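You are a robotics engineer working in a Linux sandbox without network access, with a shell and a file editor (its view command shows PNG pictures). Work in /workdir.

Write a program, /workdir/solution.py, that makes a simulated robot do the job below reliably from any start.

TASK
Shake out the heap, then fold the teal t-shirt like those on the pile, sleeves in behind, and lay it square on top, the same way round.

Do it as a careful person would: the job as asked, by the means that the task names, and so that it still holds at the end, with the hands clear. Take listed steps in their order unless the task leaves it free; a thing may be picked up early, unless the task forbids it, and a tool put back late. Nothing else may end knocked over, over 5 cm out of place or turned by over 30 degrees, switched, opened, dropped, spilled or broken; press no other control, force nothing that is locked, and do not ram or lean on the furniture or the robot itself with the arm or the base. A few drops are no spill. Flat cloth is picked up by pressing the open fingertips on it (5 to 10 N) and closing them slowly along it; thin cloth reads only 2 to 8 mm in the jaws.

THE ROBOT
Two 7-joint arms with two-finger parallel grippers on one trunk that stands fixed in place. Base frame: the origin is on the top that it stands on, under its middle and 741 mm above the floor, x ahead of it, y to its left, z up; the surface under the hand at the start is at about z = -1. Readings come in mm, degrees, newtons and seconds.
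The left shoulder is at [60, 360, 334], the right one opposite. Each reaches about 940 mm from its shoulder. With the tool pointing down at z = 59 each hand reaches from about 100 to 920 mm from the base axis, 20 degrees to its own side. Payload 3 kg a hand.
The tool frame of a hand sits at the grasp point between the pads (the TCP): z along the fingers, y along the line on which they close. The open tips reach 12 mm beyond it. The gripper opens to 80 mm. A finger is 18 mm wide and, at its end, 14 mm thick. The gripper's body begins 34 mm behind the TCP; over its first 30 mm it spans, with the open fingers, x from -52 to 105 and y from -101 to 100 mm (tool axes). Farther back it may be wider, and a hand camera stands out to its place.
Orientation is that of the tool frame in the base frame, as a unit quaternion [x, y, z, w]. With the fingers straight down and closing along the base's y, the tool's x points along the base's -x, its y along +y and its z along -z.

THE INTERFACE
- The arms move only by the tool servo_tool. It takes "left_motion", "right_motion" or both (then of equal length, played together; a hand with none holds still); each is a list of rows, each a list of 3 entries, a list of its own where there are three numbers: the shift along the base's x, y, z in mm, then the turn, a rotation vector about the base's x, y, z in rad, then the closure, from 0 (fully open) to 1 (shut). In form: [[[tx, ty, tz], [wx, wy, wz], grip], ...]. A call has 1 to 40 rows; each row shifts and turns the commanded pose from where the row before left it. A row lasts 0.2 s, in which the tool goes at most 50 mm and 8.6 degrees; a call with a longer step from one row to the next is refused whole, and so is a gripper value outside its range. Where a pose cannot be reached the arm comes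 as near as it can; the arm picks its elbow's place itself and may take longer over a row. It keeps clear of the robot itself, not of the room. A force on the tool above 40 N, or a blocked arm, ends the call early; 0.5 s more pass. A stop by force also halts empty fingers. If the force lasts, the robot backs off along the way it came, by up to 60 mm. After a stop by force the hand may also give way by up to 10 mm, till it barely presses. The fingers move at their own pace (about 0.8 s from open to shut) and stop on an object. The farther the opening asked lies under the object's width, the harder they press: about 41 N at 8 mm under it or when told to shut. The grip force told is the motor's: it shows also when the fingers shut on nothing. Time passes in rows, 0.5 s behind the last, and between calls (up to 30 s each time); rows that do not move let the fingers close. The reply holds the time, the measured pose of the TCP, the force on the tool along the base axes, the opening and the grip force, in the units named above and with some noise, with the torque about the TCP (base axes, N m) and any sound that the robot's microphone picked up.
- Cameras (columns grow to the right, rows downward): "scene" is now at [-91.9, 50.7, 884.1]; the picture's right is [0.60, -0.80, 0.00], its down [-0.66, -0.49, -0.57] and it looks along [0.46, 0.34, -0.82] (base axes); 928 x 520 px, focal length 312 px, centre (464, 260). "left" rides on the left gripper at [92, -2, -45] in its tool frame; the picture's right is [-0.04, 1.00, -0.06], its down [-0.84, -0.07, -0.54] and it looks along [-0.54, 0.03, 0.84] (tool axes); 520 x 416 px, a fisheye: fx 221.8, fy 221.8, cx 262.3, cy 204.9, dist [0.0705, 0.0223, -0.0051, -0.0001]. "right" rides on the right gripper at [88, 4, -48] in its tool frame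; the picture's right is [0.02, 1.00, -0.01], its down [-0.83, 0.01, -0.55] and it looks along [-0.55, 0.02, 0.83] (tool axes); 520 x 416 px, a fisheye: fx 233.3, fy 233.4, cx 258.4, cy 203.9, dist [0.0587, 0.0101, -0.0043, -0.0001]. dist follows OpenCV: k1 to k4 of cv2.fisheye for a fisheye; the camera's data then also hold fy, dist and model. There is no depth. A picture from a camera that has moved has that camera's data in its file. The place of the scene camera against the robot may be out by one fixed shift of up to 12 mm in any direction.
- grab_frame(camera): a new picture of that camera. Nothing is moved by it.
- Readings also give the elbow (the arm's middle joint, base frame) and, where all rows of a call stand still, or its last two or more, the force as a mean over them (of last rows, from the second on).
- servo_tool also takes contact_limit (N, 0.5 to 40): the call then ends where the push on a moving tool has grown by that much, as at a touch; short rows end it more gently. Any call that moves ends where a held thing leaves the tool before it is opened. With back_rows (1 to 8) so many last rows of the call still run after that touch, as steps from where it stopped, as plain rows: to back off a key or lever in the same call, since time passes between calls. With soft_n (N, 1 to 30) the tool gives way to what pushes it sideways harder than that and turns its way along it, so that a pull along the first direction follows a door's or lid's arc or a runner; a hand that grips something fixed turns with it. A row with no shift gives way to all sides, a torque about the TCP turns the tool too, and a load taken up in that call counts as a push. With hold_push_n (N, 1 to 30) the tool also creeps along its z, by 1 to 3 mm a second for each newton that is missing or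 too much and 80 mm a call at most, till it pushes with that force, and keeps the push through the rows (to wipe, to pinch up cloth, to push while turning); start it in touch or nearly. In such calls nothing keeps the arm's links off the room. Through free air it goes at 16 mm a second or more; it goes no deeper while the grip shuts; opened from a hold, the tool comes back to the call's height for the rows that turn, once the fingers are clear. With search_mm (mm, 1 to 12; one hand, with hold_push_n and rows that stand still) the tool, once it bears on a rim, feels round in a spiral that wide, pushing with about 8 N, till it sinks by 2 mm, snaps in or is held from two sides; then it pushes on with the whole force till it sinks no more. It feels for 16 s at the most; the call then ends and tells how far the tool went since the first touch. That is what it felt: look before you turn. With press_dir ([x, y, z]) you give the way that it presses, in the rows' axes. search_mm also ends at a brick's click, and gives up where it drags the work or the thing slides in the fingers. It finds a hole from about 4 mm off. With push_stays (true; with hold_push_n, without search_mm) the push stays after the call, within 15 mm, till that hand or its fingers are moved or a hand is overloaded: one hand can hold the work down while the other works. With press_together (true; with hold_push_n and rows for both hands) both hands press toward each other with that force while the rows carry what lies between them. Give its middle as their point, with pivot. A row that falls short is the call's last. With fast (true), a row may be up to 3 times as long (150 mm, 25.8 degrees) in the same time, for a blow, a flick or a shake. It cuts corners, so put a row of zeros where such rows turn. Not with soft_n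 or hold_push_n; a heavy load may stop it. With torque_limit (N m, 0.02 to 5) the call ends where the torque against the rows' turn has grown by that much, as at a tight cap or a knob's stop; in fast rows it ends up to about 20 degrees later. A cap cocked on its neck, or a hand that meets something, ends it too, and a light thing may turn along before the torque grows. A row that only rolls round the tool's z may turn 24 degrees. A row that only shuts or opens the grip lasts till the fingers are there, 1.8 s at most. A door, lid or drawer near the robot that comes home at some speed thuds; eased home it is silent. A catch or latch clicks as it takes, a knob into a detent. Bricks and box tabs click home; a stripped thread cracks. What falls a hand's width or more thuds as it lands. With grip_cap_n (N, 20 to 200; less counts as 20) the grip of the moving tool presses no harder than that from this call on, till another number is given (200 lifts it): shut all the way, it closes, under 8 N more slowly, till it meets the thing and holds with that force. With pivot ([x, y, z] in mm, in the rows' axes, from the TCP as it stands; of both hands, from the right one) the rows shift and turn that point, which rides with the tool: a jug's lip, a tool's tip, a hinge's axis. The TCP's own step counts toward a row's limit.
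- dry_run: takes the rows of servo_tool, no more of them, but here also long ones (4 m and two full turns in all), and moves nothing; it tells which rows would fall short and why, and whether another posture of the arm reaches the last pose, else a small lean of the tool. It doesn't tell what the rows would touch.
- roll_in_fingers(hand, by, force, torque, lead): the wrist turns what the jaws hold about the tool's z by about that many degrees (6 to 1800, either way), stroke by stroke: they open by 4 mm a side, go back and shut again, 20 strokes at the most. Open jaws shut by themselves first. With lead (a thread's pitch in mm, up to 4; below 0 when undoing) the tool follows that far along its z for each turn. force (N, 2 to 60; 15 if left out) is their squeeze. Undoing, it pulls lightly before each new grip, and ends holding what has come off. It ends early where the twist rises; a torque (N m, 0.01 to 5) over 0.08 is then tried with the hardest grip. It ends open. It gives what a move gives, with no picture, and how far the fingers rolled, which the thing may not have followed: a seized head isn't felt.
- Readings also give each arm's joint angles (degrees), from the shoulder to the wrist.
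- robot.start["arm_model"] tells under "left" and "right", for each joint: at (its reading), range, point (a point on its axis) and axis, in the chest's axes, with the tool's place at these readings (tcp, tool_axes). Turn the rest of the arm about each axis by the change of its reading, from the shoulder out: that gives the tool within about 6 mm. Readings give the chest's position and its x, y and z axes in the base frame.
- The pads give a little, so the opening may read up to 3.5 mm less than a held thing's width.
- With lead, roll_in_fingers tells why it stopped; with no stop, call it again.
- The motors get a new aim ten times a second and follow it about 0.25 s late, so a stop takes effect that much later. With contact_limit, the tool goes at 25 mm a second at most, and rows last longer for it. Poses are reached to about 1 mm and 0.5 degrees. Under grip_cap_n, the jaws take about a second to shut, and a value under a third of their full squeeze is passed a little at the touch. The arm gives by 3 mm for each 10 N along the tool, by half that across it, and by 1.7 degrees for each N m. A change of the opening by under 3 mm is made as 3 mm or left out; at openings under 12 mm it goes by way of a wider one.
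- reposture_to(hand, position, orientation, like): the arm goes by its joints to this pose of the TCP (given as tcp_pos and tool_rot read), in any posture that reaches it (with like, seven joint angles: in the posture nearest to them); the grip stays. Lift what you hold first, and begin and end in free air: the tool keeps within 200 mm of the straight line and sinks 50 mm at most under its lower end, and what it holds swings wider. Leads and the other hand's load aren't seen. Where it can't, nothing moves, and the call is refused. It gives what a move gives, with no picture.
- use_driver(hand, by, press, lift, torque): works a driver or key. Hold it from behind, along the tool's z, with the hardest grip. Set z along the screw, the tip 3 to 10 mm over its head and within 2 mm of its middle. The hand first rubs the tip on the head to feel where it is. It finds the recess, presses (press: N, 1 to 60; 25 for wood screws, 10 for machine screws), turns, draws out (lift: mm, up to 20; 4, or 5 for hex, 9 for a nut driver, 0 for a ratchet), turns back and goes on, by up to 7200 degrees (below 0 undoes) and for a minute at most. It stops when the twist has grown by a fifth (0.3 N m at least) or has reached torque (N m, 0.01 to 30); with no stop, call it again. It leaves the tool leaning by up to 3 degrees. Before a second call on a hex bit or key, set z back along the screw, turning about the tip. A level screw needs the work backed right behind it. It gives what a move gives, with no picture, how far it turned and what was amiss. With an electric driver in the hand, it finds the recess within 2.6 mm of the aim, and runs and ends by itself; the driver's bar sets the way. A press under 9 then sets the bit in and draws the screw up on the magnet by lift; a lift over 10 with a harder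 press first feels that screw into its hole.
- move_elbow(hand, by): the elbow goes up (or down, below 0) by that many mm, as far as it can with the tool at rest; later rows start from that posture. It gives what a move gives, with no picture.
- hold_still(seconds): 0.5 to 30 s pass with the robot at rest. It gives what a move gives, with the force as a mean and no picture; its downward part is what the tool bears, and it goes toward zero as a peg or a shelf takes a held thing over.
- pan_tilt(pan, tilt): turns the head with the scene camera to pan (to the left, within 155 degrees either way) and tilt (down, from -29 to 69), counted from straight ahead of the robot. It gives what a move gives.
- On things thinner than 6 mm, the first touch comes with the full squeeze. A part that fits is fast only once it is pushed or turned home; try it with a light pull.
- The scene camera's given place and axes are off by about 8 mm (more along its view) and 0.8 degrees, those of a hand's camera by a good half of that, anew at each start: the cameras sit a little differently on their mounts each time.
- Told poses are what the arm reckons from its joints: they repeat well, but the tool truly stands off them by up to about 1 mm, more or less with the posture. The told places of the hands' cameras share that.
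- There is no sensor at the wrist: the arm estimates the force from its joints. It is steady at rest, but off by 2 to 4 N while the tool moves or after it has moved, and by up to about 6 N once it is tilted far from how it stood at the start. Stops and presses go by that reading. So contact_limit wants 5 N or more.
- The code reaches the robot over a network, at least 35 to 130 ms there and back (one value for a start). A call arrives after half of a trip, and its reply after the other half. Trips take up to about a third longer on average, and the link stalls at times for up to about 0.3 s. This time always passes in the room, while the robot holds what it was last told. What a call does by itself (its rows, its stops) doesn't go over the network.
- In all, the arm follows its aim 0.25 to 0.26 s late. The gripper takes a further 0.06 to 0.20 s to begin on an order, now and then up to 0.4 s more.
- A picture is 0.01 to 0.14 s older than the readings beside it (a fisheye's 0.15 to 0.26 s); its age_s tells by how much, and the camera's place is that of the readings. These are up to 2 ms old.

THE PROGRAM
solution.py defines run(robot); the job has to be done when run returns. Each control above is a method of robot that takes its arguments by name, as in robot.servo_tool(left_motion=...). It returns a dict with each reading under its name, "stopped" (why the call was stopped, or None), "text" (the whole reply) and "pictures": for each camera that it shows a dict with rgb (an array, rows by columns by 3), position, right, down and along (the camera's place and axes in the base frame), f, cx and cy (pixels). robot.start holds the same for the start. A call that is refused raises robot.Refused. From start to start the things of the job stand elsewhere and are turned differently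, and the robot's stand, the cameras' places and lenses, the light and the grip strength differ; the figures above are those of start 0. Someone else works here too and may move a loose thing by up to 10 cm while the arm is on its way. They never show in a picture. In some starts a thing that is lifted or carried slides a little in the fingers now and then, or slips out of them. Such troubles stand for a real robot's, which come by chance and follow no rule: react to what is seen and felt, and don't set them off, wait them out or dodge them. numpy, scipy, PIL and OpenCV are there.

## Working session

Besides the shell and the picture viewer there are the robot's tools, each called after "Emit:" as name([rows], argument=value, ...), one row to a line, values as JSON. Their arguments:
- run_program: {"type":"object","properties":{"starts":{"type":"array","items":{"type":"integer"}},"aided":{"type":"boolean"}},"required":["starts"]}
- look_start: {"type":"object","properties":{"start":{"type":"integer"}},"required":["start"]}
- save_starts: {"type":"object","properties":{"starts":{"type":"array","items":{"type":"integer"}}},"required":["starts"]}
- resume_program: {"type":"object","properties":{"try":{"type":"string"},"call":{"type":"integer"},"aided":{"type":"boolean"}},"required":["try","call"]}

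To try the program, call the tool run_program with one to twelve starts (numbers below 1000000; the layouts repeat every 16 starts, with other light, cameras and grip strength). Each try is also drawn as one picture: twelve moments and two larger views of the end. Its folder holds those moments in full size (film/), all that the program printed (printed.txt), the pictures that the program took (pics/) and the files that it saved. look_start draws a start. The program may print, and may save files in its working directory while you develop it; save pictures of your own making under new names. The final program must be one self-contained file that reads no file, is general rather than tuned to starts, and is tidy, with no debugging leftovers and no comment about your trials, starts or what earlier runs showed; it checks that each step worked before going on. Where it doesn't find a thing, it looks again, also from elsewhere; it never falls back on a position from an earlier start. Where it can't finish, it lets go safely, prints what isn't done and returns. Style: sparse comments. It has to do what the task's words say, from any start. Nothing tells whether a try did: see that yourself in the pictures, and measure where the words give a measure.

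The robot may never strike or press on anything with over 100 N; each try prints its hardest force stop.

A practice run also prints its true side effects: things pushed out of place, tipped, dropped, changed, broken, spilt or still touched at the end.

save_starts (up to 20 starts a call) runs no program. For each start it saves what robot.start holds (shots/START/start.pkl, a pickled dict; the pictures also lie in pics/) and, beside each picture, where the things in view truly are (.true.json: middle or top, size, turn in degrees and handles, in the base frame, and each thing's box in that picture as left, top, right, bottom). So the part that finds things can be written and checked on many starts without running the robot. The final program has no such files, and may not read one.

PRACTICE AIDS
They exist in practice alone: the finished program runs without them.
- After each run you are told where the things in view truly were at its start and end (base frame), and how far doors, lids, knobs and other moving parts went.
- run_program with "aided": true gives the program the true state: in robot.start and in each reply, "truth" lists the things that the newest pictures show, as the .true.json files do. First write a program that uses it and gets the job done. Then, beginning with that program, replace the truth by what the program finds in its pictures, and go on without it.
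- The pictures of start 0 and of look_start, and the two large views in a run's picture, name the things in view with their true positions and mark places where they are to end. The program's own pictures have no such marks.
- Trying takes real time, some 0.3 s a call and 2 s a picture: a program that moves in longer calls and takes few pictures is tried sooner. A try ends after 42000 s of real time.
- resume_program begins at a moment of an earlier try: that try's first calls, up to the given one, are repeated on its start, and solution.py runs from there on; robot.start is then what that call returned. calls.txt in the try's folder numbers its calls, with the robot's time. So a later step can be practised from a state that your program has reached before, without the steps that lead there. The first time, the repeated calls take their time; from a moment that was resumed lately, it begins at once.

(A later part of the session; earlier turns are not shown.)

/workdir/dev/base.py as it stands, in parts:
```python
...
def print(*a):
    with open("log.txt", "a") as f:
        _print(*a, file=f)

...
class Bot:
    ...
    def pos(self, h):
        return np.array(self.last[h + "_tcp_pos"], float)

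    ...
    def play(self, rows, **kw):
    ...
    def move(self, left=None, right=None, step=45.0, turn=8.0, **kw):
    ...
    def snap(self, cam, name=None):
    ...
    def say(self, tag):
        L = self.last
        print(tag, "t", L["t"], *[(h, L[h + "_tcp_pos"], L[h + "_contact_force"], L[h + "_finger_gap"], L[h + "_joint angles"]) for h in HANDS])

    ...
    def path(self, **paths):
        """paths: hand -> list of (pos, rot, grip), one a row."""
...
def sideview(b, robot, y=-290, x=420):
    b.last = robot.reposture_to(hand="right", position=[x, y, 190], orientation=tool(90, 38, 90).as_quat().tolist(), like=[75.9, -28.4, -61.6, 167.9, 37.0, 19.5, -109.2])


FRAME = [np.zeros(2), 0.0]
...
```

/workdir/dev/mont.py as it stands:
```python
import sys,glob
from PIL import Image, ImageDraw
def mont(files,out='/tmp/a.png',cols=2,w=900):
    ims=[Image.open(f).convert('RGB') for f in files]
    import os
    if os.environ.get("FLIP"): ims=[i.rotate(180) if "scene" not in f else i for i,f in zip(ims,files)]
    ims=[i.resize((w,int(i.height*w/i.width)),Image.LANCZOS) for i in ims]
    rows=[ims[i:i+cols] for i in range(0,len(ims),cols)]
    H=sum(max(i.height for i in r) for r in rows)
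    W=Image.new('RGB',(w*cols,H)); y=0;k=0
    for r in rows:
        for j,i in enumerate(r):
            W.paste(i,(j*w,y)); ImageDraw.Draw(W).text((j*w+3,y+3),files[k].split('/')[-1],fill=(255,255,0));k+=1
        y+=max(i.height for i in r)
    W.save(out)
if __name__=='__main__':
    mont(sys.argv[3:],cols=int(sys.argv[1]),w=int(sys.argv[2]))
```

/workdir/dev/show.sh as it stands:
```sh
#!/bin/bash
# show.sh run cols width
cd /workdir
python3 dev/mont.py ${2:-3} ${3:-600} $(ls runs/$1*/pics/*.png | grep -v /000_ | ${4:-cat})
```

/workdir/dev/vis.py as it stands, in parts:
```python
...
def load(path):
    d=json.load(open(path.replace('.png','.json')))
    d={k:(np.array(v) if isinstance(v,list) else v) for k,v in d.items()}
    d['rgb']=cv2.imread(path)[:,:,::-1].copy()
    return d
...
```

```bash
cd /workdir; cat > dev/kin.py <<'E'
import numpy as np, pickle
from scipy.spatial.transform import Rotation as Rot
from scipy.optimize import least_squares
DOWN = Rot.from_quat([0, 1, 0, 0])
def tool(yaw=0.0, lean=0.0, toward=0.0):
    a = np.radians(toward)
    return Rot.from_rotvec(np.array([np.sin(a), -np.cos(a), 0.0]) * np.radians(lean)) * Rot.from_euler("z", yaw, degrees=True) * DOWN
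class Arm:
    def __init__(self, start, h):
        m = start["arm_model"][h]
        c = np.array(start["chest position"])
        self.at = np.radians(m["at"]); self.lo, self.hi = np.radians(m["range"]).T
        self.pt = np.array(m["point"]) + c; self.ax = np.array(m["axis"]); self.tcp = np.array(m["tcp"]) + c
        self.R0 = np.array(m["tool_axes"]).T
    def fk(self, q):
        R, t = np.eye(3), np.zeros(3); P, A = [], []
        for p, a, M in zip(self.pt, self.ax, Rot.from_rotvec(self.ax * (q - self.at)[:, None]).as_matrix()):
            P.append(R @ p + t); A.append(R @ a)
            t = t + R @ (p - M @ p); R = R @ M
        return R @ self.tcp + t, R @ self.R0, np.array(P), np.array(A)
    def ik(self, p, r, q, margin=.03):
        q = q.copy()
        for _ in range(60):
            x, R, P, A = self.fk(q)
            e = np.r_[(p - x) / 300, (r * Rot.from_matrix(R).inv()).as_rotvec()]
            if np.abs(e).max() < 1e-3: return q
            J = np.vstack([np.cross(A, x - P).T / 300, A.T])
            e *= min(1, .4 / np.linalg.norm(e))
            d = J.T @ np.linalg.solve(J @ J.T + 1e-3 * np.eye(6), e)
            stuck = ((q <= self.lo + margin) & (d < 0)) | ((q >= self.hi - margin) & (d > 0))
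            J[:, stuck] = 0
            d = J.T @ np.linalg.solve(J @ J.T + 1e-3 * np.eye(6), e)
            q = np.clip(q + d, self.lo + margin, self.hi - margin)
s = pickle.load(open('/workdir/shots/0/start.pkl','rb'))
if __name__=="__main__":
    a=Arm(s,'left')
    print(a.fk(np.radians([-114.0, 6.5, -4.5, 155.6, -0.8, 38.0, -2.2]))[0])
    rng=np.random.default_rng(0)
    for z in (70,100,190):
      for lean in (0,10,20,30,40):
        for r in range(100,320,10):
            sol=[a.ik(np.array([60,360+r,z]),tool(0,lean,270),q) for q in [np.radians([-90,0,0,150,0,50,-90])]+list(rng.uniform(a.lo,a.hi,(6,7)))]
            sol=[q for q in sol if q is not None and a.fk(q)[2][3:,2].min()>120]
            if sol:
                print(z,lean,r,np.degrees(sol[0]).round(), a.fk(sol[0])[2][[3,4]].round().tolist());break
E
time python3 dev/kin.py;  python3 dev/mont.py 3 560 $(ls runs/008_start{4,9,15}/pics/*.png | grep -v /000_ ) ; ls runs/008_start4/pics/*.png; cat dev/s1.py
```

```text
[-98.00516018 645.09020859  74.11249822]
70 0 140 [ -47.    3.  -54.  171. -162.   -8.   62.] [[56.0, 453.0, 647.0], [18.0, 578.0, 277.0]]
70 10 100 [ -48.    9.  -54.  172. -157.  -14.   55.] [[77.0, 478.0, 638.0], [9.0, 567.0, 261.0]]
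70 20 100 [-145.   28.   67.  170.  132.  -28. -207.] [[-40.0, 524.0, 598.0], [138.0, 569.0, 251.0]]
70 30 100 [ -67.   26.  -27.  158. -162.  -30.   67.] [[104.0, 562.0, 587.0], [26.0, 634.0, 209.0]]
70 40 110 [-145.  -97.  111.  171.   80.  119. -146.] [[358.0, 243.0, 267.0], [133.0, 565.0, 260.0]]
100 0 140 [-139.   -9.   38.  172. -160.  -16.   59.] [[81.0, 409.0, 656.0], [15.0, 576.0, 307.0]]
100 10 120 [  6.  -8. -88. 169. 162. -22. 116.] [[26.0, 447.0, 647.0], [99.0, 594.0, 290.0]]
100 20 100 [ -34.   15.  -63.  166. -159.  -29.   61.] [[114.0, 486.0, 630.0], [17.0, 603.0, 268.0]]
100 30 150 [-147.  -92.   98.  172.   75.  110. -144.] [[369.0, 257.0, 312.0], [131.0, 569.0, 305.0]]
100 40 110 [-146.  -92.  102.  172.   70.  116. -146.] [[366.0, 250.0, 306.0], [133.0, 565.0, 290.0]]
190 0 260 [-149.  -94.   74.  172.   75.   97. -141.] [[372.0, 264.0, 332.0], [128.0, 565.0, 397.0]]
190 10 220 [-147.  -91.   71.  172.   64.   99. -140.] [[368.0, 253.0, 357.0], [128.0, 561.0, 404.0]]
190 20 180 [-149.  -97.   74.  172.   58.  112. -145.] [[372.0, 264.0, 317.0], [132.0, 564.0, 402.0]]
190 30 140 [-148.  -97.   76.  172.   52.  117. -148.] [[370.0, 259.0, 314.0], [135.0, 563.0, 393.0]]
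190 40 110 [-148.  -97.   81.  171.   47.  122. -152.] [[371.0, 263.0, 307.0], [138.0, 571.0, 375.0]]
runs/008_start4/pics/000_left.png
runs/008_start4/pics/000_right.png
runs/008_start4/pics/000_scene.png
runs/008_start4/pics/002_left.png
runs/008_start4/pics/003_right.png
runs/008_start4/pics/007_left.png
runs/008_start4/pics/011_scene.png

def run(robot):
    import time, os
    b = Bot(robot)
    t0 = time.time()
    c = [t for t in robot.start["truth"] if t["name"] == "teal t-shirt"][0]["centre"]
    def snap(cam):
        rep = robot.grab_frame(camera=cam)
        b.n += 1
        pickle.dump({"pic": rep["pictures"][cam], "truth": rep.get("truth")}, open(f"snap_{b.n:02d}_{cam}.pkl", "wb"))
        return rep.get("truth")
    a = np.degrees(np.arctan2(c[1] - 360, c[0] - 60))
    d = np.array([np.cos(np.radians(a)), np.sin(np.radians(a))])
    b.move(left=([c[0] + 55 * d[0], c[1] + 55 * d[1], 230], tool(a, 28, a + 180)), right=([430, 20, 350], tool(0, 25, 180)))
    snap("left"); snap("right")
    b.move(left=([300, 600, 320], tool(45)), right=([400, -450, 330], tool(0)))
    b.move(left=([40, 690, 260], tool(90, 28, 270)))
    b.say("pile")
    T = snap("left")
    b.move(left=([230, 680, 330], tool(60)))
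    robot.pan_tilt(pan=10, tilt=60)
    b.say("park")
    T2 = snap("scene")
    for t in T:
        if "folded" in t["name"]: print(t["centre"], t["corners"], t["top_z"])
    print([t["centre"] for t in T2 if "towel" in t["name"]], round(time.time() - t0), time.ctime())
real	0m5.396s
user	0m5.528s
sys	0m0.031s
```

View /tmp/a.png

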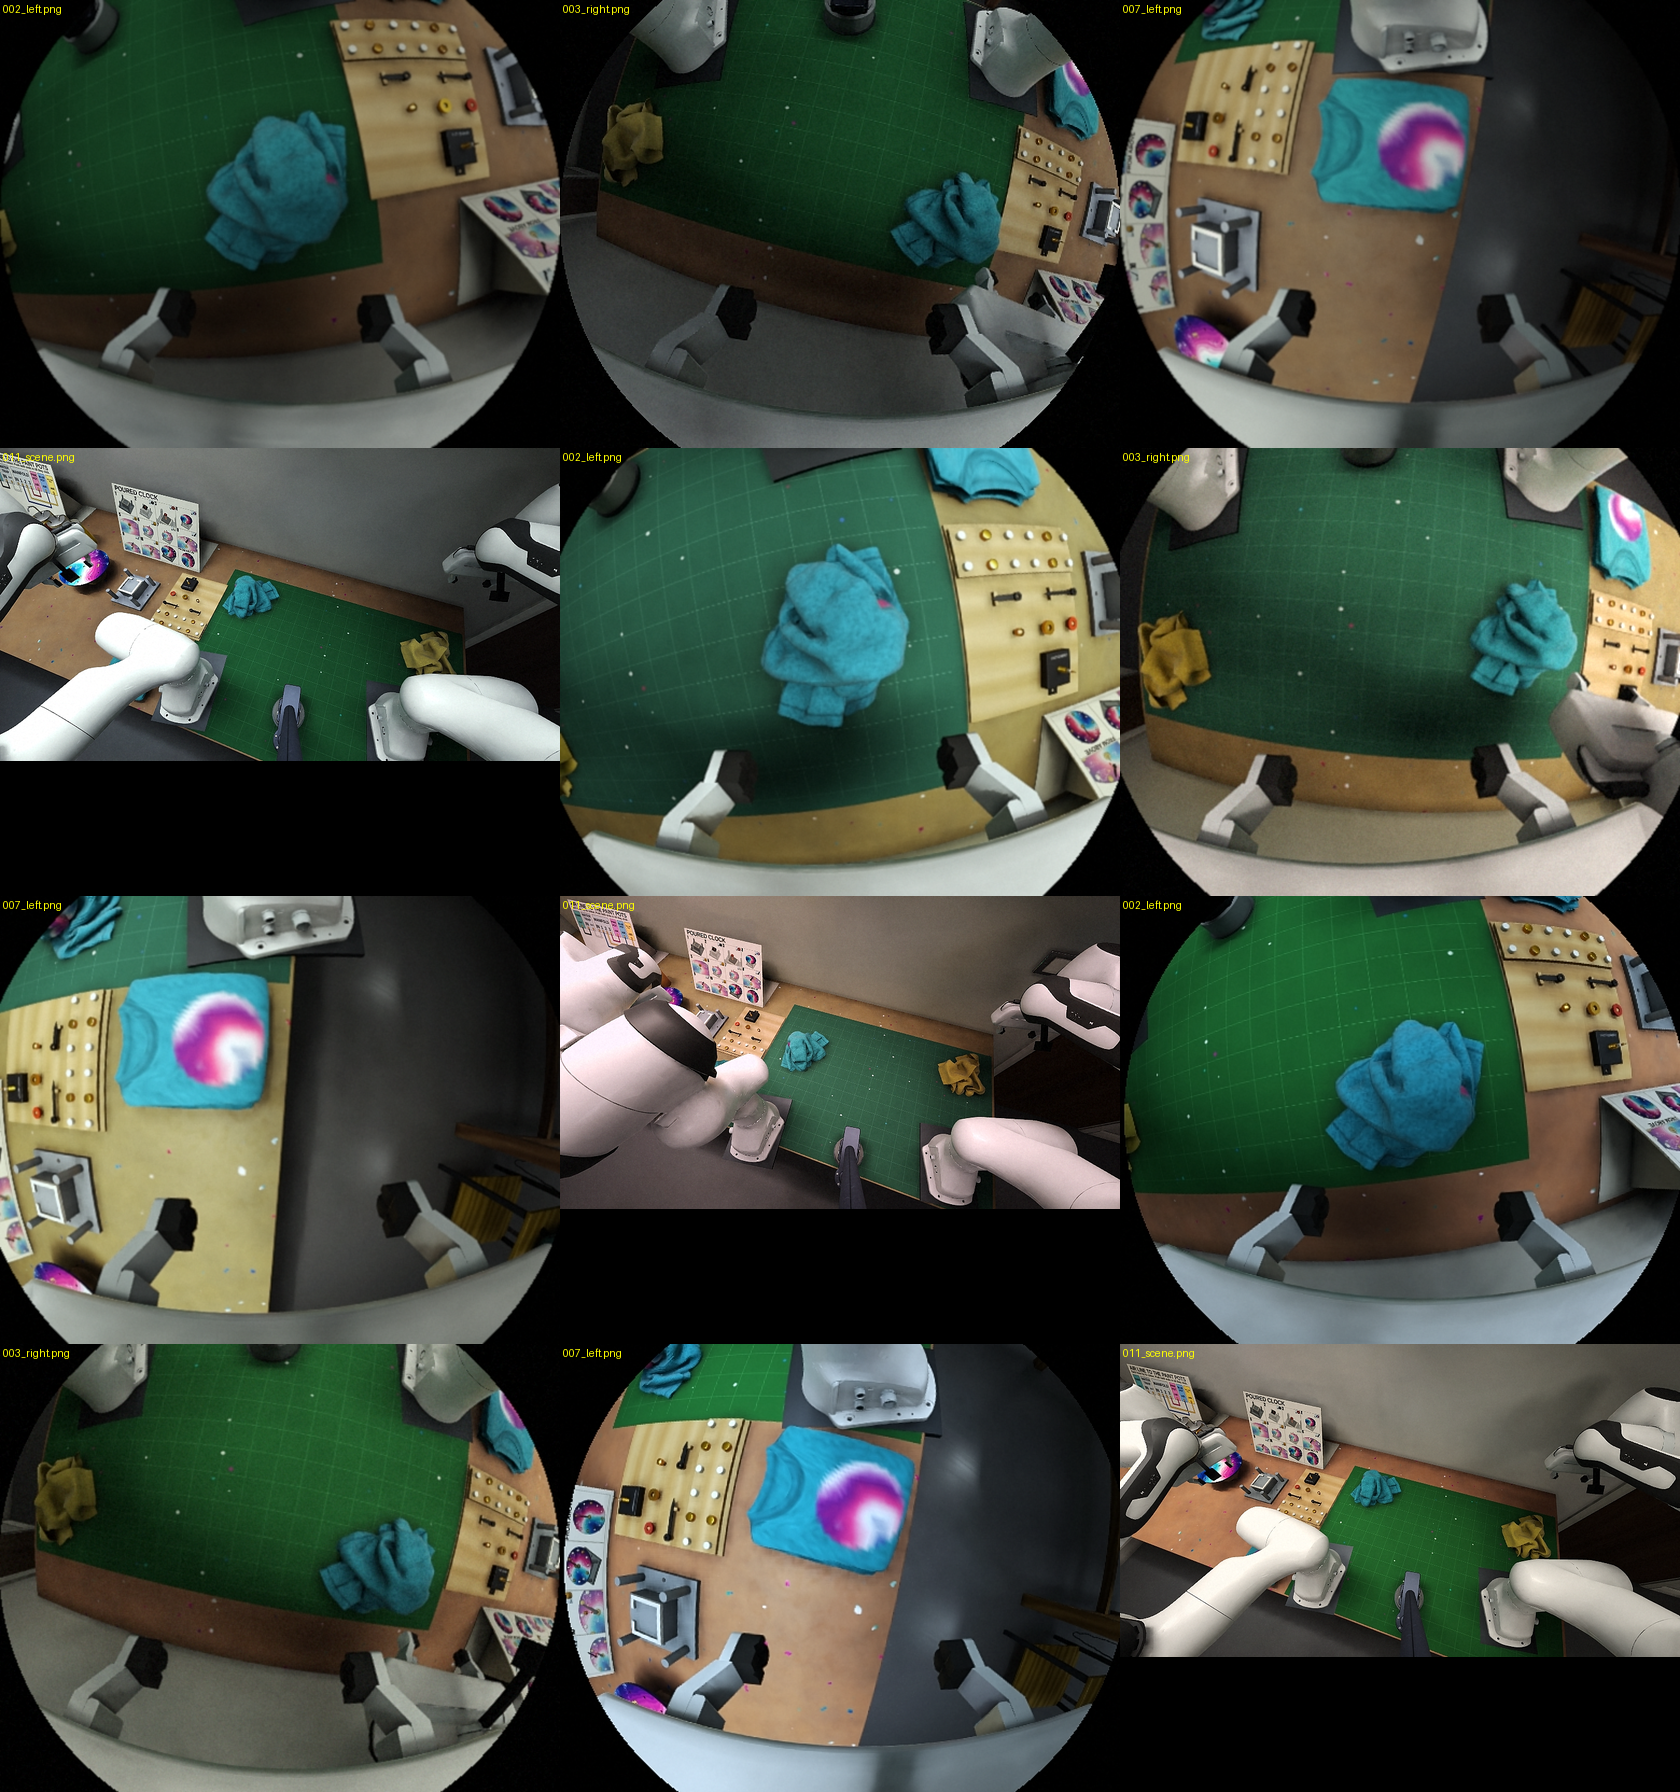

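```bash
cd /workdir; cat >> dev/base.py <<'E'


PA = 25.6
PF, PE = np.array([np.cos(np.radians(PA)), np.sin(np.radians(PA))]), np.array([-np.sin(np.radians(PA)), np.cos(np.radians(PA))])
PC = np.array([-87, 622.])
def pilelook(b):
    b.move(left=([-100, 690, 240], tool(115, 30, 295)))
    b.snap("left")
E
cat > dev/e33.py <<'E'

def run(robot):
    b = Bot(robot)
    RL = tool(-177, 8, 93)
    sideview(b, robot)
    b.last = robot.reposture_to(hand="left", position=[300, -20, 160], orientation=RL.as_quat().tolist(), like=[50, 0, 0, 150, 0, 30, -127])
    w = 66
    g0 = 1 - w / 80
    x, y = 300, -30
    b.move(left=([x, y, 80], RL, g0))
    b.move(left=([x, y, 36], RL, g0), step=20)
    b.move(left=([x, y, 19], RL, g0), step=5)
    b.say("low")
    b.snap("left")
    b.play({"left": [[[0, 0, .3], [0, 0, 0], float(g)] for g in np.linspace(g0, 1, 9)[1:]] + [[[0, 0, 0], [0, 0, 0], 1]]})
    b.say("pinch")
    b.path(left=[([x, y + d, z], None, None) for d, z in ((2, 50), (14, 85), (36, 120), (61, 145))])
    b.move(left=([400, 40, 250], tool(-177)), step=25)
    b.say("up")
    b.snap("right")
    FRAME[:] = PC, PA
    b.path(left=[([60 + 400 * np.cos(a), 360 + 400 * np.sin(a), 300], tool(yaw), None) for a, yaw in zip(np.radians(np.linspace(-35, 112, 28)), np.linspace(-170, PA, 28))])
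    b.say("carry")
    def go(*pts):
        b.path(left=[([*(PC + 15 * PF + s * PE), z], tool(PA, l, PA - 90), None) for s, z, l in pts])
        b.say("go")
    go((135, 240, 0), (135, 210, 0), (135, 180, 0))
    b.last = robot.hold_still(seconds=1)
    b.snap("left")
    go((135, 152, 0), (125, 143, 0), (105, 138, 2), (80, 135, 6), (55, 130, 12))
    b.snap("left")
    go((30, 120, 18), (8, 107, 24), (-8, 95, 28), (-18, 85, 30))
    b.snap("left")
    b.move(left=(b.pos("left") + [*(-12 * PE), 7], None, .5))
    b.move(left=(None, None, .5))
    go((-45, 95, 36), (-55, 100, 40), (-45, 140, 40))
    b.snap("left")
    b.move(left=([*(PC + 60 * PE), 200], tool(PA, 20, PA - 90)))
    pilelook(b)
E
cat dev/base.py dev/e33.py > solution.py
```

```text
(no output)
```

Emit:
resume_program(try="032_start0", call=127, aided=true)

```text
start 0: the program ran to its end; ended at 239 s after 25 calls; force stops 0; side effects: none; picture: runs/039_start0/film.png
truly, at the start (base frame, mm): teal t-shirt middle [365.0, 460.0, 31.0], its own corners (two of the hem, then the upper outer ends) [[289.0, 437.0, 0.0], [357.0, 462.0, 0.0], [436.0, 376.0, 0.0], [294.0, 522.0, 0.0]], the middle of its top edge [451.0, 458.0, 4.0], 21% lying open; centre cap middle [239.0, 645.0, 18.0], turned 101.0 degrees; clock movement middle [296.0, 733.0, 31.0], turned -79.0 degrees; hour hand middle [192.0, 622.0, 16.0], turned -169.0 degrees; hour marker middle [158.0, 558.0, 15.0], turned 101.0 degrees; dial nut middle [227.0, 704.0, 16.0], turned 101.0 degrees; quarter marker middle [150.0, 598.0, 15.0], turned 101.0 degrees; clock parts board middle [214.0, 671.0, 8.0], turned -79.0 degrees; yellow towel middle [488.0, -278.0, 23.0], its own corners [[384.0, -259.0, 21.0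], [464.0, -347.0, 0.0], [582.0, -244.0, 0.0], [415.0, -225.0, 0.0]], 19% lying open; hour marker middle [143.0, 637.0, 15.0], turned 101.0 degrees; hour marker middle [117.0, 550.0, 15.0], turned 101.0 degrees
truly, at the end (base frame, mm): teal t-shirt middle [-103.0, 655.0, 50.0], its own corners (two of the hem, then the upper outer ends) [[-41.0, 755.0, 35.0], [-16.0, 634.0, 47.0], [-77.0, 598.0, 43.0], [-32.0, 570.0, 48.0]], the middle of its top edge [-28.0, 727.0, 57.0], 21% lying open; yellow towel middle [488.0, -278.0, 23.0], its own corners [[384.0, -259.0, 21.0], [464.0, -347.0, 0.0], [582.0, -244.0, 0.0], [415.0, -225.0, 0.0]], 19% lying open; folded teal t-shirt middle [-73.0, 622.0, 29.0]; folded teal t-shirt middle [-73.0, 634.0, 8.0]; quarter marker middle [86.0, 708.0, 15.0], turned 101.0 degrees; hour marker middle [79.0, 747.0, 15.0], turned 101.0 degrees; hour marker middle [94.0, 668.0, 15.0], turned 101.0 degrees; hour marker middle [101.0, 629.0, 15.0], turned 101.0 degrees; quarter marker middle [128.0, 715.0, 15.0], turned 101.0 degrees; hour marker middle [120.0, 755.0, 15.0], turned 101.0 degrees; quarter marker middle [109.0, 590.0, 15.0], turned 101.0 degrees; hour marker middle [135.0, 676.0, 15.0], turned 101.0 degrees; hour marker middle [143.0, 637.0, 15.0], turned 101.0 degrees; hour marker middle [117.0, 550.0, 15.0], turned 101.0 degrees; quarter marker middle [150.0, 598.0, 15.0], turned 101.0 degrees; minute hand middle [171.0, 733.0, 16.0], turned -169.0 degrees
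```

```bash
cd /workdir; cut -c1-200 runs/039*/log.txt | sed "s/('right.*//"; dev/show.sh 039 4 420 "tail -n 7"; tail -n 22 runs/039*/calls.txt | cut -c1-80
```

```text
low t 207.7 ('left', [300.4, -30.1, 19.6], [2.1, -1.8, 1.9], 66.1, [49.5, 26.1, 7.5, 137.9, -18.2, 24.0, -103.3]) 
   truth 1 corners (226,-58,10)(429,-45,21)(420,115,12)(206,110,6) own (223,96,9)(242,-26,7)(311,2,9)(284,-14,29) neck (211,35,1) top 41 open 0.26
pinch t 212.3 ('left', [300.4, -30.0, 22.8], [1.2, -1.1, 2.1], 9.9, [49.6, 25.7, 7.6, 137.7, -18.3, 25.0, -103.5]) 
up t 215.6 ('left', [401.0, 39.3, 249.5], [-0.6, -2.0, -1.8], 9.7, [36.7, -7.1, 6.5, 140.0, 1.1, 47.1, -134.2]) 
   truth 2 corners (303,13,100)(488,-26,199)(513,73,113)(307,42,103) own (321,27,104)(342,51,221)(413,49,227)(389,42,257) neck (327,0,147) top 268 open 0.10
carry t 223.1 ('left', [-89.2, 730.9, 300.7], [1.3, -0.8, -1.3], 9.2, [-61.1, -35.2, -47.9, 146.6, -28.9, 62.1, -63.6]) 
go t 224.5 ('left', [-131.2, 750.4, 179.5], [0.9, -2.6, -0.6], 9.2, [-46.3, -11.9, -71.9, 148.7, -19.1, 36.5, -76.7]) 
   truth 3 corners (-59,206,117)(-94,100,55)(108,123,31)(103,169,122) own (98,138,33)(69,123,143)(2,126,156)(27,131,186) neck (91,163,77) top 198 open 0.10
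go t 227.9 ('left', [-97.2, 678.1, 130.8], [0.8, -1.8, 0.4], 9.2, [-46.9, -11.3, -72.6, 156.1, -17.6, 40.5, -77.6]) 
   truth 4 corners (-80,142,22)(-83,67,70)(73,33,110)(118,134,13) own (101,125,11)(69,40,95)(1,43,107)(27,53,138) neck (97,99,42) top 149 open 0.14
go t 230.4 ('left', [-67.1, 612.7, 84.8], [0.7, -0.4, -1.7], 9.2, [-44.0, 13.1, -68.4, 155.9, 16.0, 51.2, -103.3]) 
   truth 5 corners (-72,103,50)(-57,-31,57)(74,-42,71)(116,91,58) own (96,83,56)(70,-38,54)(0,-33,64)(26,-16,92) neck (96,51,72) top 102 open 0.18
go t 234.0 ('left', [-53.9, 587.5, 139.7], [1.6, 0.3, -0.7], 40.1, [-42.8, -11.1, -75.6, 154.5, -10.5, 69.3, -81.0]) 
   truth 6 corners (-73,115,39)(-82,9,42)(76,-58,47)(118,107,37) own (98,100,35)(69,-19,47)(-1,-25,43)(27,-70,48) neck (98,69,57) top 92 open 0.21
   truth 7 corners (-73,115,39)(-82,9,42)(76,-58,47)(118,107,37) own (98,100,35)(69,-19,47)(-1,-25,43)(27,-70,48) neck (98,69,57) top 92 open 0.21
131 206.3 s servo_tool
132 207.7 s servo_tool
133 207.8 s grab_frame
134 212.3 s servo_tool
135 213.8 s servo_tool
136 215.6 s servo_tool
137 215.7 s grab_frame
138 223.1 s servo_tool
139 224.5 s servo_tool
140 226.1 s hold_still
141 226.2 s grab_frame
142 227.9 s servo_tool
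143 228.1 s grab_frame
144 230.4 s servo_tool
145 230.5 s grab_frame
146 231.8 s servo_tool
147 232.6 s servo_tool
148 234.0 s servo_tool
149 234.1 s grab_frame
150 235.3 s servo_tool
151 238.4 s servo_tool
152 238.6 s grab_frame
```

View /tmp/a.png

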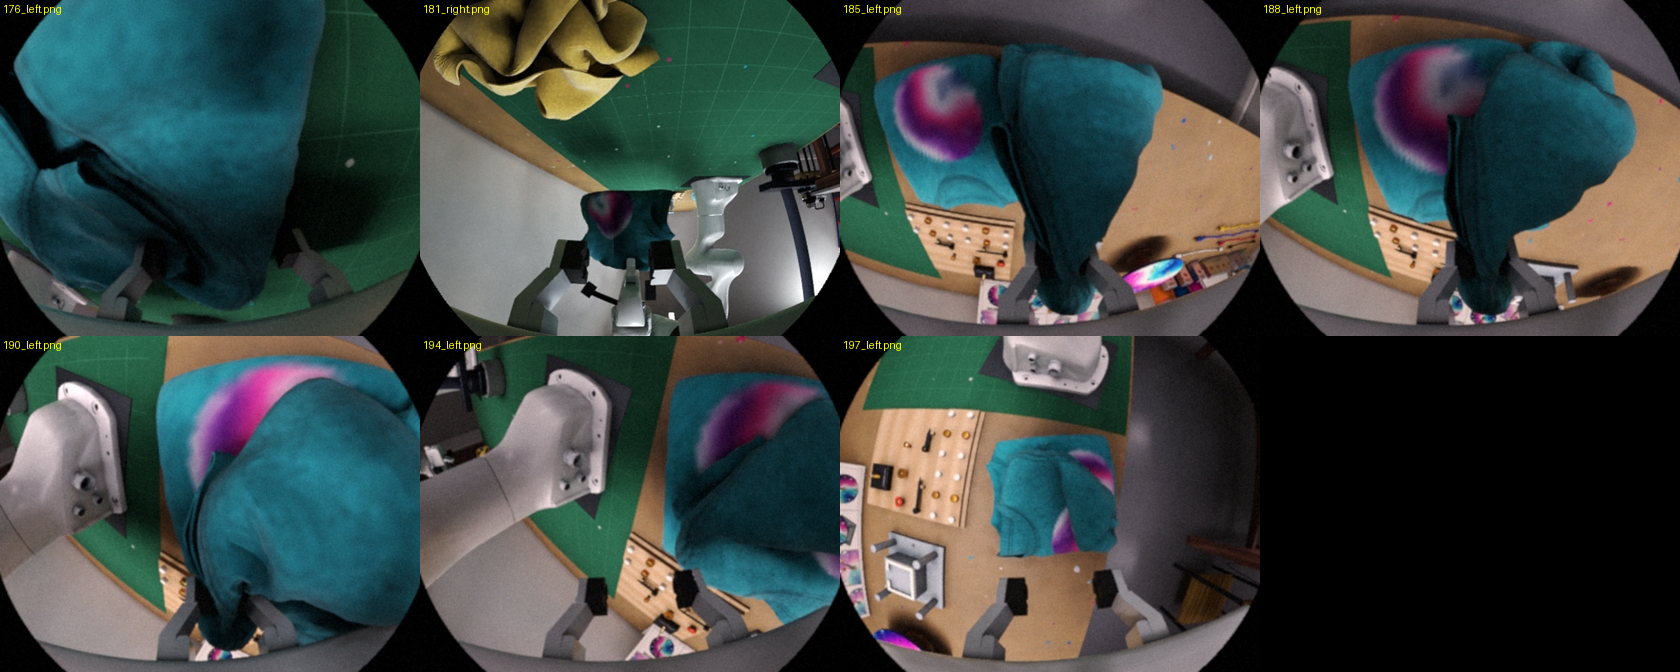

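```bash
cd /workdir; cat >> dev/base.py <<'E'


def stroke(b, a, c, z, grip=0.0, lean=25, yaw=None):
    a, c = np.array(a, float), np.array(c, float)
    d = (c - a) @ np.array([PF, PE])
    h = np.degrees(np.arctan2(d[1], d[0]))
    R = tool(h + 180, lean, h)
    n = int(np.ceil(np.linalg.norm(d) / 15))
    P = lambda q, z: [*(PC + q[0] * PF + q[1] * PE), 36 + z]
    b.move(left=(P(a, 100), R, grip))
    b.path(left=[(P(a, 65), R, None), (P(a, z + 10), R, None), (P(a, z), R, None), (P(a, z), R, None)] + [(P(a + (c - a) * k / n, z), R, None) for k in range(1, n + 1)] + [(P(c, z + 20), R, None), (P(c, 100), R, None)])
    b.say("stroke")
E
cat > dev/e34.py <<'E'

def run(robot):
    b = Bot(robot)
    FRAME[:] = PC, PA
    stroke(b, (15, 95), (-110, -30), 50, .6)
    pilelook(b)
    stroke(b, (0, 25), (0, -45), 38)
    pilelook(b)
    stroke(b, (0, 20), (0, -30), 32)
    pilelook(b)
    stroke(b, (0, 10), (0, -30), 32)
    pilelook(b)
E
cat > dev/e35.py <<'E'

def run(robot):
    b = Bot(robot)
    FRAME[:] = PC, PA
    def go(*pts):
        b.path(left=[([*(PC + 15 * PF + s * PE), z], tool(PA, l, PA - 90), None) for s, z, l in pts])
        b.say("go")
    go((150, 270, -5), (180, 240, -10), (200, 210, -15), (210, 180, -20))
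    b.last = robot.hold_still(seconds=1)
    b.snap("left")
    go((210, 152, -25), (200, 138, -28), (180, 125, -25), (160, 112, -22), (140, 100, -18), (120, 92, -12), (100, 90, -6))
    b.snap("left")
    go((80, 88, 0), (60, 86, 6), (40, 84, 11), (20, 82, 17), (0, 80, 23), (-15, 78, 27))
    b.snap("left")
    b.move(left=(b.pos("left") + [*(-12 * PE), 7], None, .5))
    b.move(left=(None, None, .5))
    go((-45, 90, 36), (-55, 95, 40), (-45, 140, 40))
    b.move(left=([*(PC + 60 * PE), 200], tool(PA, 20, PA - 90)))
    pilelook(b)
E
cat dev/base.py dev/e34.py > solution.py
```

```text
(no output)
```

Emit:
resume_program(try="039_start0", call=152, aided=true)

```text
start 0: the program ran to its end; ended at 267 s after 16 calls; force stops 0; side effects: none; picture: runs/040_start0/film.png
truly, at the start (base frame, mm): teal t-shirt middle [365.0, 460.0, 31.0], its own corners (two of the hem, then the upper outer ends) [[289.0, 437.0, 0.0], [357.0, 462.0, 0.0], [436.0, 376.0, 0.0], [294.0, 522.0, 0.0]], the middle of its top edge [451.0, 458.0, 4.0], 21% lying open; centre cap middle [239.0, 645.0, 18.0], turned 101.0 degrees; clock movement middle [296.0, 733.0, 31.0], turned -79.0 degrees; hour hand middle [192.0, 622.0, 16.0], turned -169.0 degrees; hour marker middle [158.0, 558.0, 15.0], turned 101.0 degrees; dial nut middle [227.0, 704.0, 16.0], turned 101.0 degrees; quarter marker middle [150.0, 598.0, 15.0], turned 101.0 degrees; clock parts board middle [214.0, 671.0, 8.0], turned -79.0 degrees; yellow towel middle [488.0, -278.0, 23.0], its own corners [[384.0, -259.0, 21.0], [464.0, -347.0, 0.0], [582.0, -244.0, 0.0], [415.0, -225.0, 0.0]], 19% lying open; hour marker middle [143.0, 637.0, 15.0], turned 101.0 degrees; hour marker middle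 [117.0, 550.0, 15.0], turned 101.0 degrees
truly, at the end (base frame, mm): teal t-shirt middle [-104.0, 639.0, 47.0], its own corners (two of the hem, then the upper outer ends) [[-40.0, 745.0, 42.0], [-10.0, 625.0, 50.0], [-77.0, 600.0, 43.0], [-30.0, 572.0, 42.0]], the middle of its top edge [-26.0, 713.0, 48.0], 24% lying open; yellow towel middle [488.0, -278.0, 23.0], its own corners [[384.0, -259.0, 21.0], [464.0, -347.0, 0.0], [582.0, -244.0, 0.0], [415.0, -225.0, 0.0]], 19% lying open; folded teal t-shirt middle [-73.0, 622.0, 28.0]; folded teal t-shirt middle [-73.0, 634.0, 8.0]; quarter marker middle [86.0, 708.0, 15.0], turned 101.0 degrees; hour marker middle [79.0, 747.0, 15.0], turned 101.0 degrees; hour marker middle [94.0, 668.0, 15.0], turned 101.0 degrees; hour marker middle [101.0, 629.0, 15.0], turned 101.0 degrees; quarter marker middle [128.0, 715.0, 15.0], turned 101.0 degrees; hour marker middle [120.0, 755.0, 15.0], turned 101.0 degrees; quarter marker middle [109.0, 590.0, 15.0], turned 101.0 degrees; hour marker middle [135.0, 676.0, 15.0], turned 101.0 degrees; hour marker middle [143.0, 637.0, 15.0], turned 101.0 degrees; hour marker middle [117.0, 550.0, 15.0], turned 101.0 degrees; quarter marker middle [150.0, 598.0, 15.0], turned 101.0 degrees; minute hand middle [171.0, 733.0, 16.0], turned -169.0 degrees
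```

```bash
cd /workdir; cat dev/base.py dev/e35.py > solution.py
```

```text
(no output)
```

Emit:
resume_program(try="039_start0", call=138, aided=true)

```text
start 0: the program ran to its end; ended at 241 s after 13 calls; force stops 0; side effects: none; picture: runs/041_start0/film.png
truly, at the start (base frame, mm): teal t-shirt middle [365.0, 460.0, 31.0], its own corners (two of the hem, then the upper outer ends) [[289.0, 437.0, 0.0], [357.0, 462.0, 0.0], [436.0, 376.0, 0.0], [294.0, 522.0, 0.0]], the middle of its top edge [451.0, 458.0, 4.0], 21% lying open; centre cap middle [239.0, 645.0, 18.0], turned 101.0 degrees; clock movement middle [296.0, 733.0, 31.0], turned -79.0 degrees; hour hand middle [192.0, 622.0, 16.0], turned -169.0 degrees; hour marker middle [158.0, 558.0, 15.0], turned 101.0 degrees; dial nut middle [227.0, 704.0, 16.0], turned 101.0 degrees; quarter marker middle [150.0, 598.0, 15.0], turned 101.0 degrees; clock parts board middle [214.0, 671.0, 8.0], turned -79.0 degrees; yellow towel middle [488.0, -278.0, 23.0], its own corners [[384.0, -259.0, 21.0], [464.0, -347.0, 0.0], [582.0, -244.0, 0.0], [415.0, -225.0, 0.0]], 19% lying open; hour marker middle [143.0, 637.0, 15.0], turned 101.0 degrees; hour marker middle [117.0, 550.0, 15.0], turned 101.0 degrees
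truly, at the end (base frame, mm): teal t-shirt middle [-105.0, 652.0, 38.0], its own corners (two of the hem, then the upper outer ends) [[-40.0, 746.0, 15.0], [-17.0, 636.0, 47.0], [-82.0, 606.0, 39.0], [-35.0, 579.0, 45.0]], the middle of its top edge [-30.0, 723.0, 43.0], 19% lying open; yellow towel middle [488.0, -278.0, 23.0], its own corners [[384.0, -259.0, 21.0], [464.0, -347.0, 0.0], [582.0, -244.0, 0.0], [415.0, -225.0, 0.0]], 19% lying open; folded teal t-shirt middle [-57.0, 594.0, 29.0]; folded teal t-shirt middle [-59.0, 608.0, 10.0]; quarter marker middle [86.0, 708.0, 15.0], turned 101.0 degrees; hour marker middle [79.0, 747.0, 15.0], turned 101.0 degrees; hour marker middle [94.0, 668.0, 15.0], turned 101.0 degrees; hour marker middle [101.0, 629.0, 15.0], turned 101.0 degrees; quarter marker middle [128.0, 715.0, 15.0], turned 101.0 degrees; hour marker middle [120.0, 755.0, 15.0], turned 101.0 degrees; quarter marker middle [109.0, 590.0, 15.0], turned 101.0 degrees; hour marker middle [135.0, 676.0, 15.0], turned 101.0 degrees; hour marker middle [143.0, 637.0, 15.0], turned 101.0 degrees; hour marker middle [117.0, 550.0, 15.0], turned 101.0 degrees; quarter marker middle [150.0, 598.0, 15.0], turned 101.0 degrees; minute hand middle [171.0, 733.0, 16.0], turned -169.0 degrees
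```

```bash
cd /workdir; cut -c1-200 runs/04[01]*/log.txt | sed "s/('right.*//"; python3 dev/mont.py 4 420 $(ls runs/040*/pics/*.png | tail -n 4) $(ls runs/041*/pics/*.png | tail -n 4)
```

```text
stroke t 245.5 ('left', [-173.3, 547.7, 136.1], [1.8, -1.9, -0.6], 32.0, [-73.2, -23.3, -63.6, 162.7, -53.6, 57.1, -20.3]) 
   truth 1 corners (-99,95,29)(-113,-12,64)(74,-59,46)(117,107,37) own (98,101,35)(69,-19,48)(0,-25,43)(27,-69,47) neck (98,68,56) top 77 open 0.22
stroke t 252.9 ('left', [-67.8, 581.1, 135.2], [1.1, -2.4, -2.8], 79.9, [-66.1, -22.7, -59.0, 164.1, -24.8, 57.0, 15.6]) 
   truth 2 corners (-99,94,30)(-114,-20,61)(74,-61,42)(116,104,41) own (97,97,38)(69,-22,49)(0,-25,43)(28,-70,46) neck (96,64,56) top 73 open 0.23
stroke t 258.6 ('left', [-74.0, 595.1, 135.8], [0.3, -0.4, -0.7], 79.9, [-59.9, -21.5, -64.3, 161.3, -24.7, 57.2, 16.0]) 
   truth 3 corners (-100,90,32)(-118,-30,55)(82,-61,52)(115,96,48) own (95,90,43)(70,-30,50)(0,-24,43)(29,-69,42) neck (94,55,48) top 68 open 0.24
stroke t 265.6 ('left', [-73.8, 595.3, 136.1], [3.3, -1.3, -0.6], 79.9, [-58.7, -22.8, -66.0, 161.2, -25.7, 57.8, 16.9]) 
   truth 4 corners (-100,90,32)(-118,-30,54)(82,-62,52)(114,97,48) own (95,90,42)(70,-30,50)(0,-24,43)(29,-69,42) neck (94,55,48) top 68 open 0.24
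go t 226.1 ('left', [-164.3, 817.4, 180.1], [0.3, -0.9, -2.6], 9.2, [-0.2, -8.3, -120.8, 146.9, -30.0, 9.9, -67.9]) 
   truth 1 corners (-72,279,119)(-89,174,49)(106,213,41)(115,245,35) own (98,233,37)(67,210,141)(3,208,154)(26,204,185) neck (92,250,84) top 199 open 0.10
go t 230.3 ('left', [-117.9, 718.8, 89.6], [1.2, -1.1, -1.9], 9.0, [1.4, -13.3, -127.6, 156.4, -45.0, 13.0, -57.9]) 
   truth 2 corners (-95,204,18)(-76,105,34)(72,84,64)(121,205,20) own (103,196,17)(68,93,52)(2,95,64)(27,96,96) neck (96,163,20) top 108 open 0.18
go t 232.2 ('left', [-66.6, 615.6, 78.4], [0.2, 1.9, -0.3], 8.8, [-12.2, -15.4, -109.5, 157.2, -21.8, 47.9, -74.4]) 
   truth 3 corners (-95,85,21)(-53,-19,53)(77,-36,61)(112,93,20) own (93,84,22)(74,-30,46)(2,-29,55)(28,-13,86) neck (90,61,49) top 95 open 0.17
go t 236.2 ('left', [-53.2, 587.9, 140.5], [0.4, -1.0, -1.4], 40.0, [-40.1, -14.2, -78.9, 154.4, -13.0, 70.0, -78.7]) 
   truth 4 corners (-91,97,23)(-77,14,56)(73,-56,46)(115,99,14) own (95,91,15)(69,-17,47)(-2,-16,39)(28,-61,45) neck (95,66,43) top 84 open 0.19
```

View /tmp/a.png

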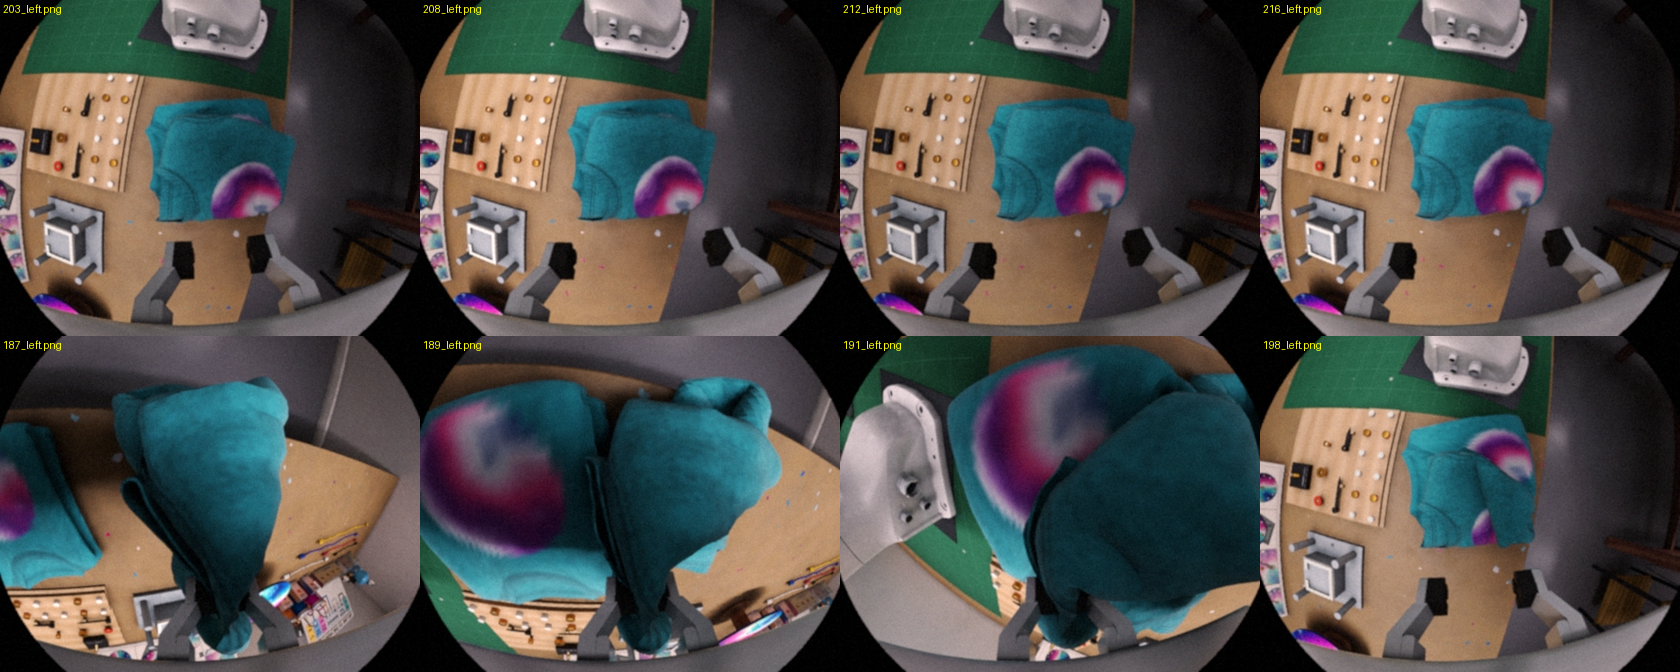

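```bash
cd /workdir; tail -n 1 runs/040*/calls.txt; cat dev/e24.py; tail -n 16 runs/031*/calls.txt | tr '\n' ';'; cat > dev/e36.py <<'E'

def run(robot):
    b = Bot(robot)
    FRAME[:] = PC, PA
    R = tool(PA + 90, 15, PA - 90)
    def go(*pts, g=None):
        b.path(left=[([*(PC + t * PF + s * PE), z], R, g) for t, s, z in pts])
        b.say("go")
    b.move(left=([*(PC + 20 * PE), 130], R, .25))
    go((0, 20, 90), (0, 20, 75), (0, 20, 65), (0, 20, 58))
    b.snap("left")
    b.play({"left": [[[0, 0, .3], [0, 0, 0], float(g)] for g in np.linspace(.25, 1, 9)[1:]] + [[[0, 0, 0], [0, 0, 0], 1]]})
    b.say("pinch")
    b.snap("left")
    go((0, 20, 80), (0, 20, 110), (0, 20, 140), (0, 20, 170), (0, 20, 200), (0, 10, 220), (0, 0, 220))
    b.last = robot.hold_still(seconds=1.5)
    b.snap("left")
    go((0, 0, 190), (0, 0, 160), (0, 0, 140), (0, 0, 125), (0, 0, 110))
    b.snap("left")
    go((0, 0, 95), (0, 0, 80), (0, 0, 70))
    b.snap("left")
    b.move(left=(None, None, 0))
    b.snap("left")
    go((0, 0, 90), (0, 0, 130))
    pilelook(b)
E
cat dev/base.py dev/e36.py > solution.py
```

```text
168 267.2 s grab_frame

A = np.radians(3.0)
EU, EV = np.array([-np.sin(A), np.cos(A)]), -np.array([np.cos(A), np.sin(A)])
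def P(u, v):
    return (np.array([418, 36]) + u * EU + v * EV).tolist()


def run(robot):
    import time
    t0 = time.time()
    b = Bot(robot)
    b.move(left=([260, 150, 110],))
    b.last = robot.reposture_to(hand="left", position=[400, 400, 350], orientation=tool(0, 20, 180).as_quat().tolist(), like=[0, -20, 0, 140, 0, 80, 0])
    b.move(right=([350, -160, 200], tool(20, 15, 200)))
    edge_pinch(b, {"right": ([348, -160], tool(20, 15, 200), 2.5, [-.34, .94])})
    tri(b, {"right": (P(8, 82), tool(-10, 5, 170), 80, 32)})
    b.move(right=(None, None, .6))
    b.move(right=(b.pos("right") + [0, 35, 6],), step=20)
    b.move(right=(b.pos("right") + [0, 0, 90],))
    view(b)
    print(time.time() - t0)
110 169.8 s servo_tool;111 170.9 s servo_tool;112 172.7 s servo_tool;113 172.8 s grab_frame;114 174.9 s servo_tool;115 176.3 s servo_tool;116 177.4 s servo_tool;117 178.4 s servo_tool;118 180.4 s servo_tool;119 183.2 s servo_tool;120 184.4 s servo_tool;121 185.4 s servo_tool;122 186.8 s servo_tool;123 189.0 s servo_tool;124 191.3 s servo_tool;125 191.4 s grab_frame;
```

Emit:
resume_program(try="040_start0", call=168, aided=true)

```text
start 0: the program ran to its end; ended at 291 s after 17 calls; force stops 0; side effects: none; picture: runs/042_start0/film.png
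truly, at the start (base frame, mm): teal t-shirt middle [365.0, 460.0, 31.0], its own corners (two of the hem, then the upper outer ends) [[289.0, 437.0, 0.0], [357.0, 462.0, 0.0], [436.0, 376.0, 0.0], [294.0, 522.0, 0.0]], the middle of its top edge [451.0, 458.0, 4.0], 21% lying open; centre cap middle [239.0, 645.0, 18.0], turned 101.0 degrees; clock movement middle [296.0, 733.0, 31.0], turned -79.0 degrees; hour hand middle [192.0, 622.0, 16.0], turned -169.0 degrees; hour marker middle [158.0, 558.0, 15.0], turned 101.0 degrees; dial nut middle [227.0, 704.0, 16.0], turned 101.0 degrees; quarter marker middle [150.0, 598.0, 15.0], turned 101.0 degrees; clock parts board middle [214.0, 671.0, 8.0], turned -79.0 degrees; yellow towel middle [488.0, -278.0, 23.0], its own corners [[384.0, -259.0, 21.0], [464.0, -347.0, 0.0], [582.0, -244.0, 0.0], [415.0, -225.0, 0.0]], 19% lying open; hour marker middle [143.0, 637.0, 15.0], turned 101.0 degrees; hour marker middle [117.0, 550.0, 15.0], turned 101.0 degrees
truly, at the end (base frame, mm): teal t-shirt middle [-82.0, 624.0, 54.0], its own corners (two of the hem, then the upper outer ends) [[-14.0, 676.0, 40.0], [5.0, 604.0, 48.0], [-29.0, 569.0, 38.0], [-31.0, 574.0, 36.0]], the middle of its top edge [-85.0, 636.0, 39.0], 18% lying open; yellow towel middle [488.0, -278.0, 23.0], its own corners [[384.0, -259.0, 21.0], [464.0, -347.0, 0.0], [582.0, -244.0, 0.0], [415.0, -225.0, 0.0]], 19% lying open; folded teal t-shirt middle [-73.0, 622.0, 26.0]; folded teal t-shirt middle [-73.0, 634.0, 8.0]; quarter marker middle [86.0, 708.0, 15.0], turned 101.0 degrees; hour marker middle [79.0, 747.0, 15.0], turned 101.0 degrees; hour marker middle [94.0, 668.0, 15.0], turned 101.0 degrees; hour marker middle [101.0, 629.0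, 15.0], turned 101.0 degrees; quarter marker middle [128.0, 715.0, 15.0], turned 101.0 degrees; hour marker middle [120.0, 755.0, 15.0], turned 101.0 degrees; quarter marker middle [109.0, 590.0, 15.0], turned 101.0 degrees; hour marker middle [135.0, 676.0, 15.0], turned 101.0 degrees; hour marker middle [143.0, 637.0, 15.0], turned 101.0 degrees; hour marker middle [117.0, 550.0, 15.0], turned 101.0 degrees; quarter marker middle [150.0, 598.0, 15.0], turned 101.0 degrees; minute hand middle [171.0, 733.0, 16.0], turned -169.0 degrees
```

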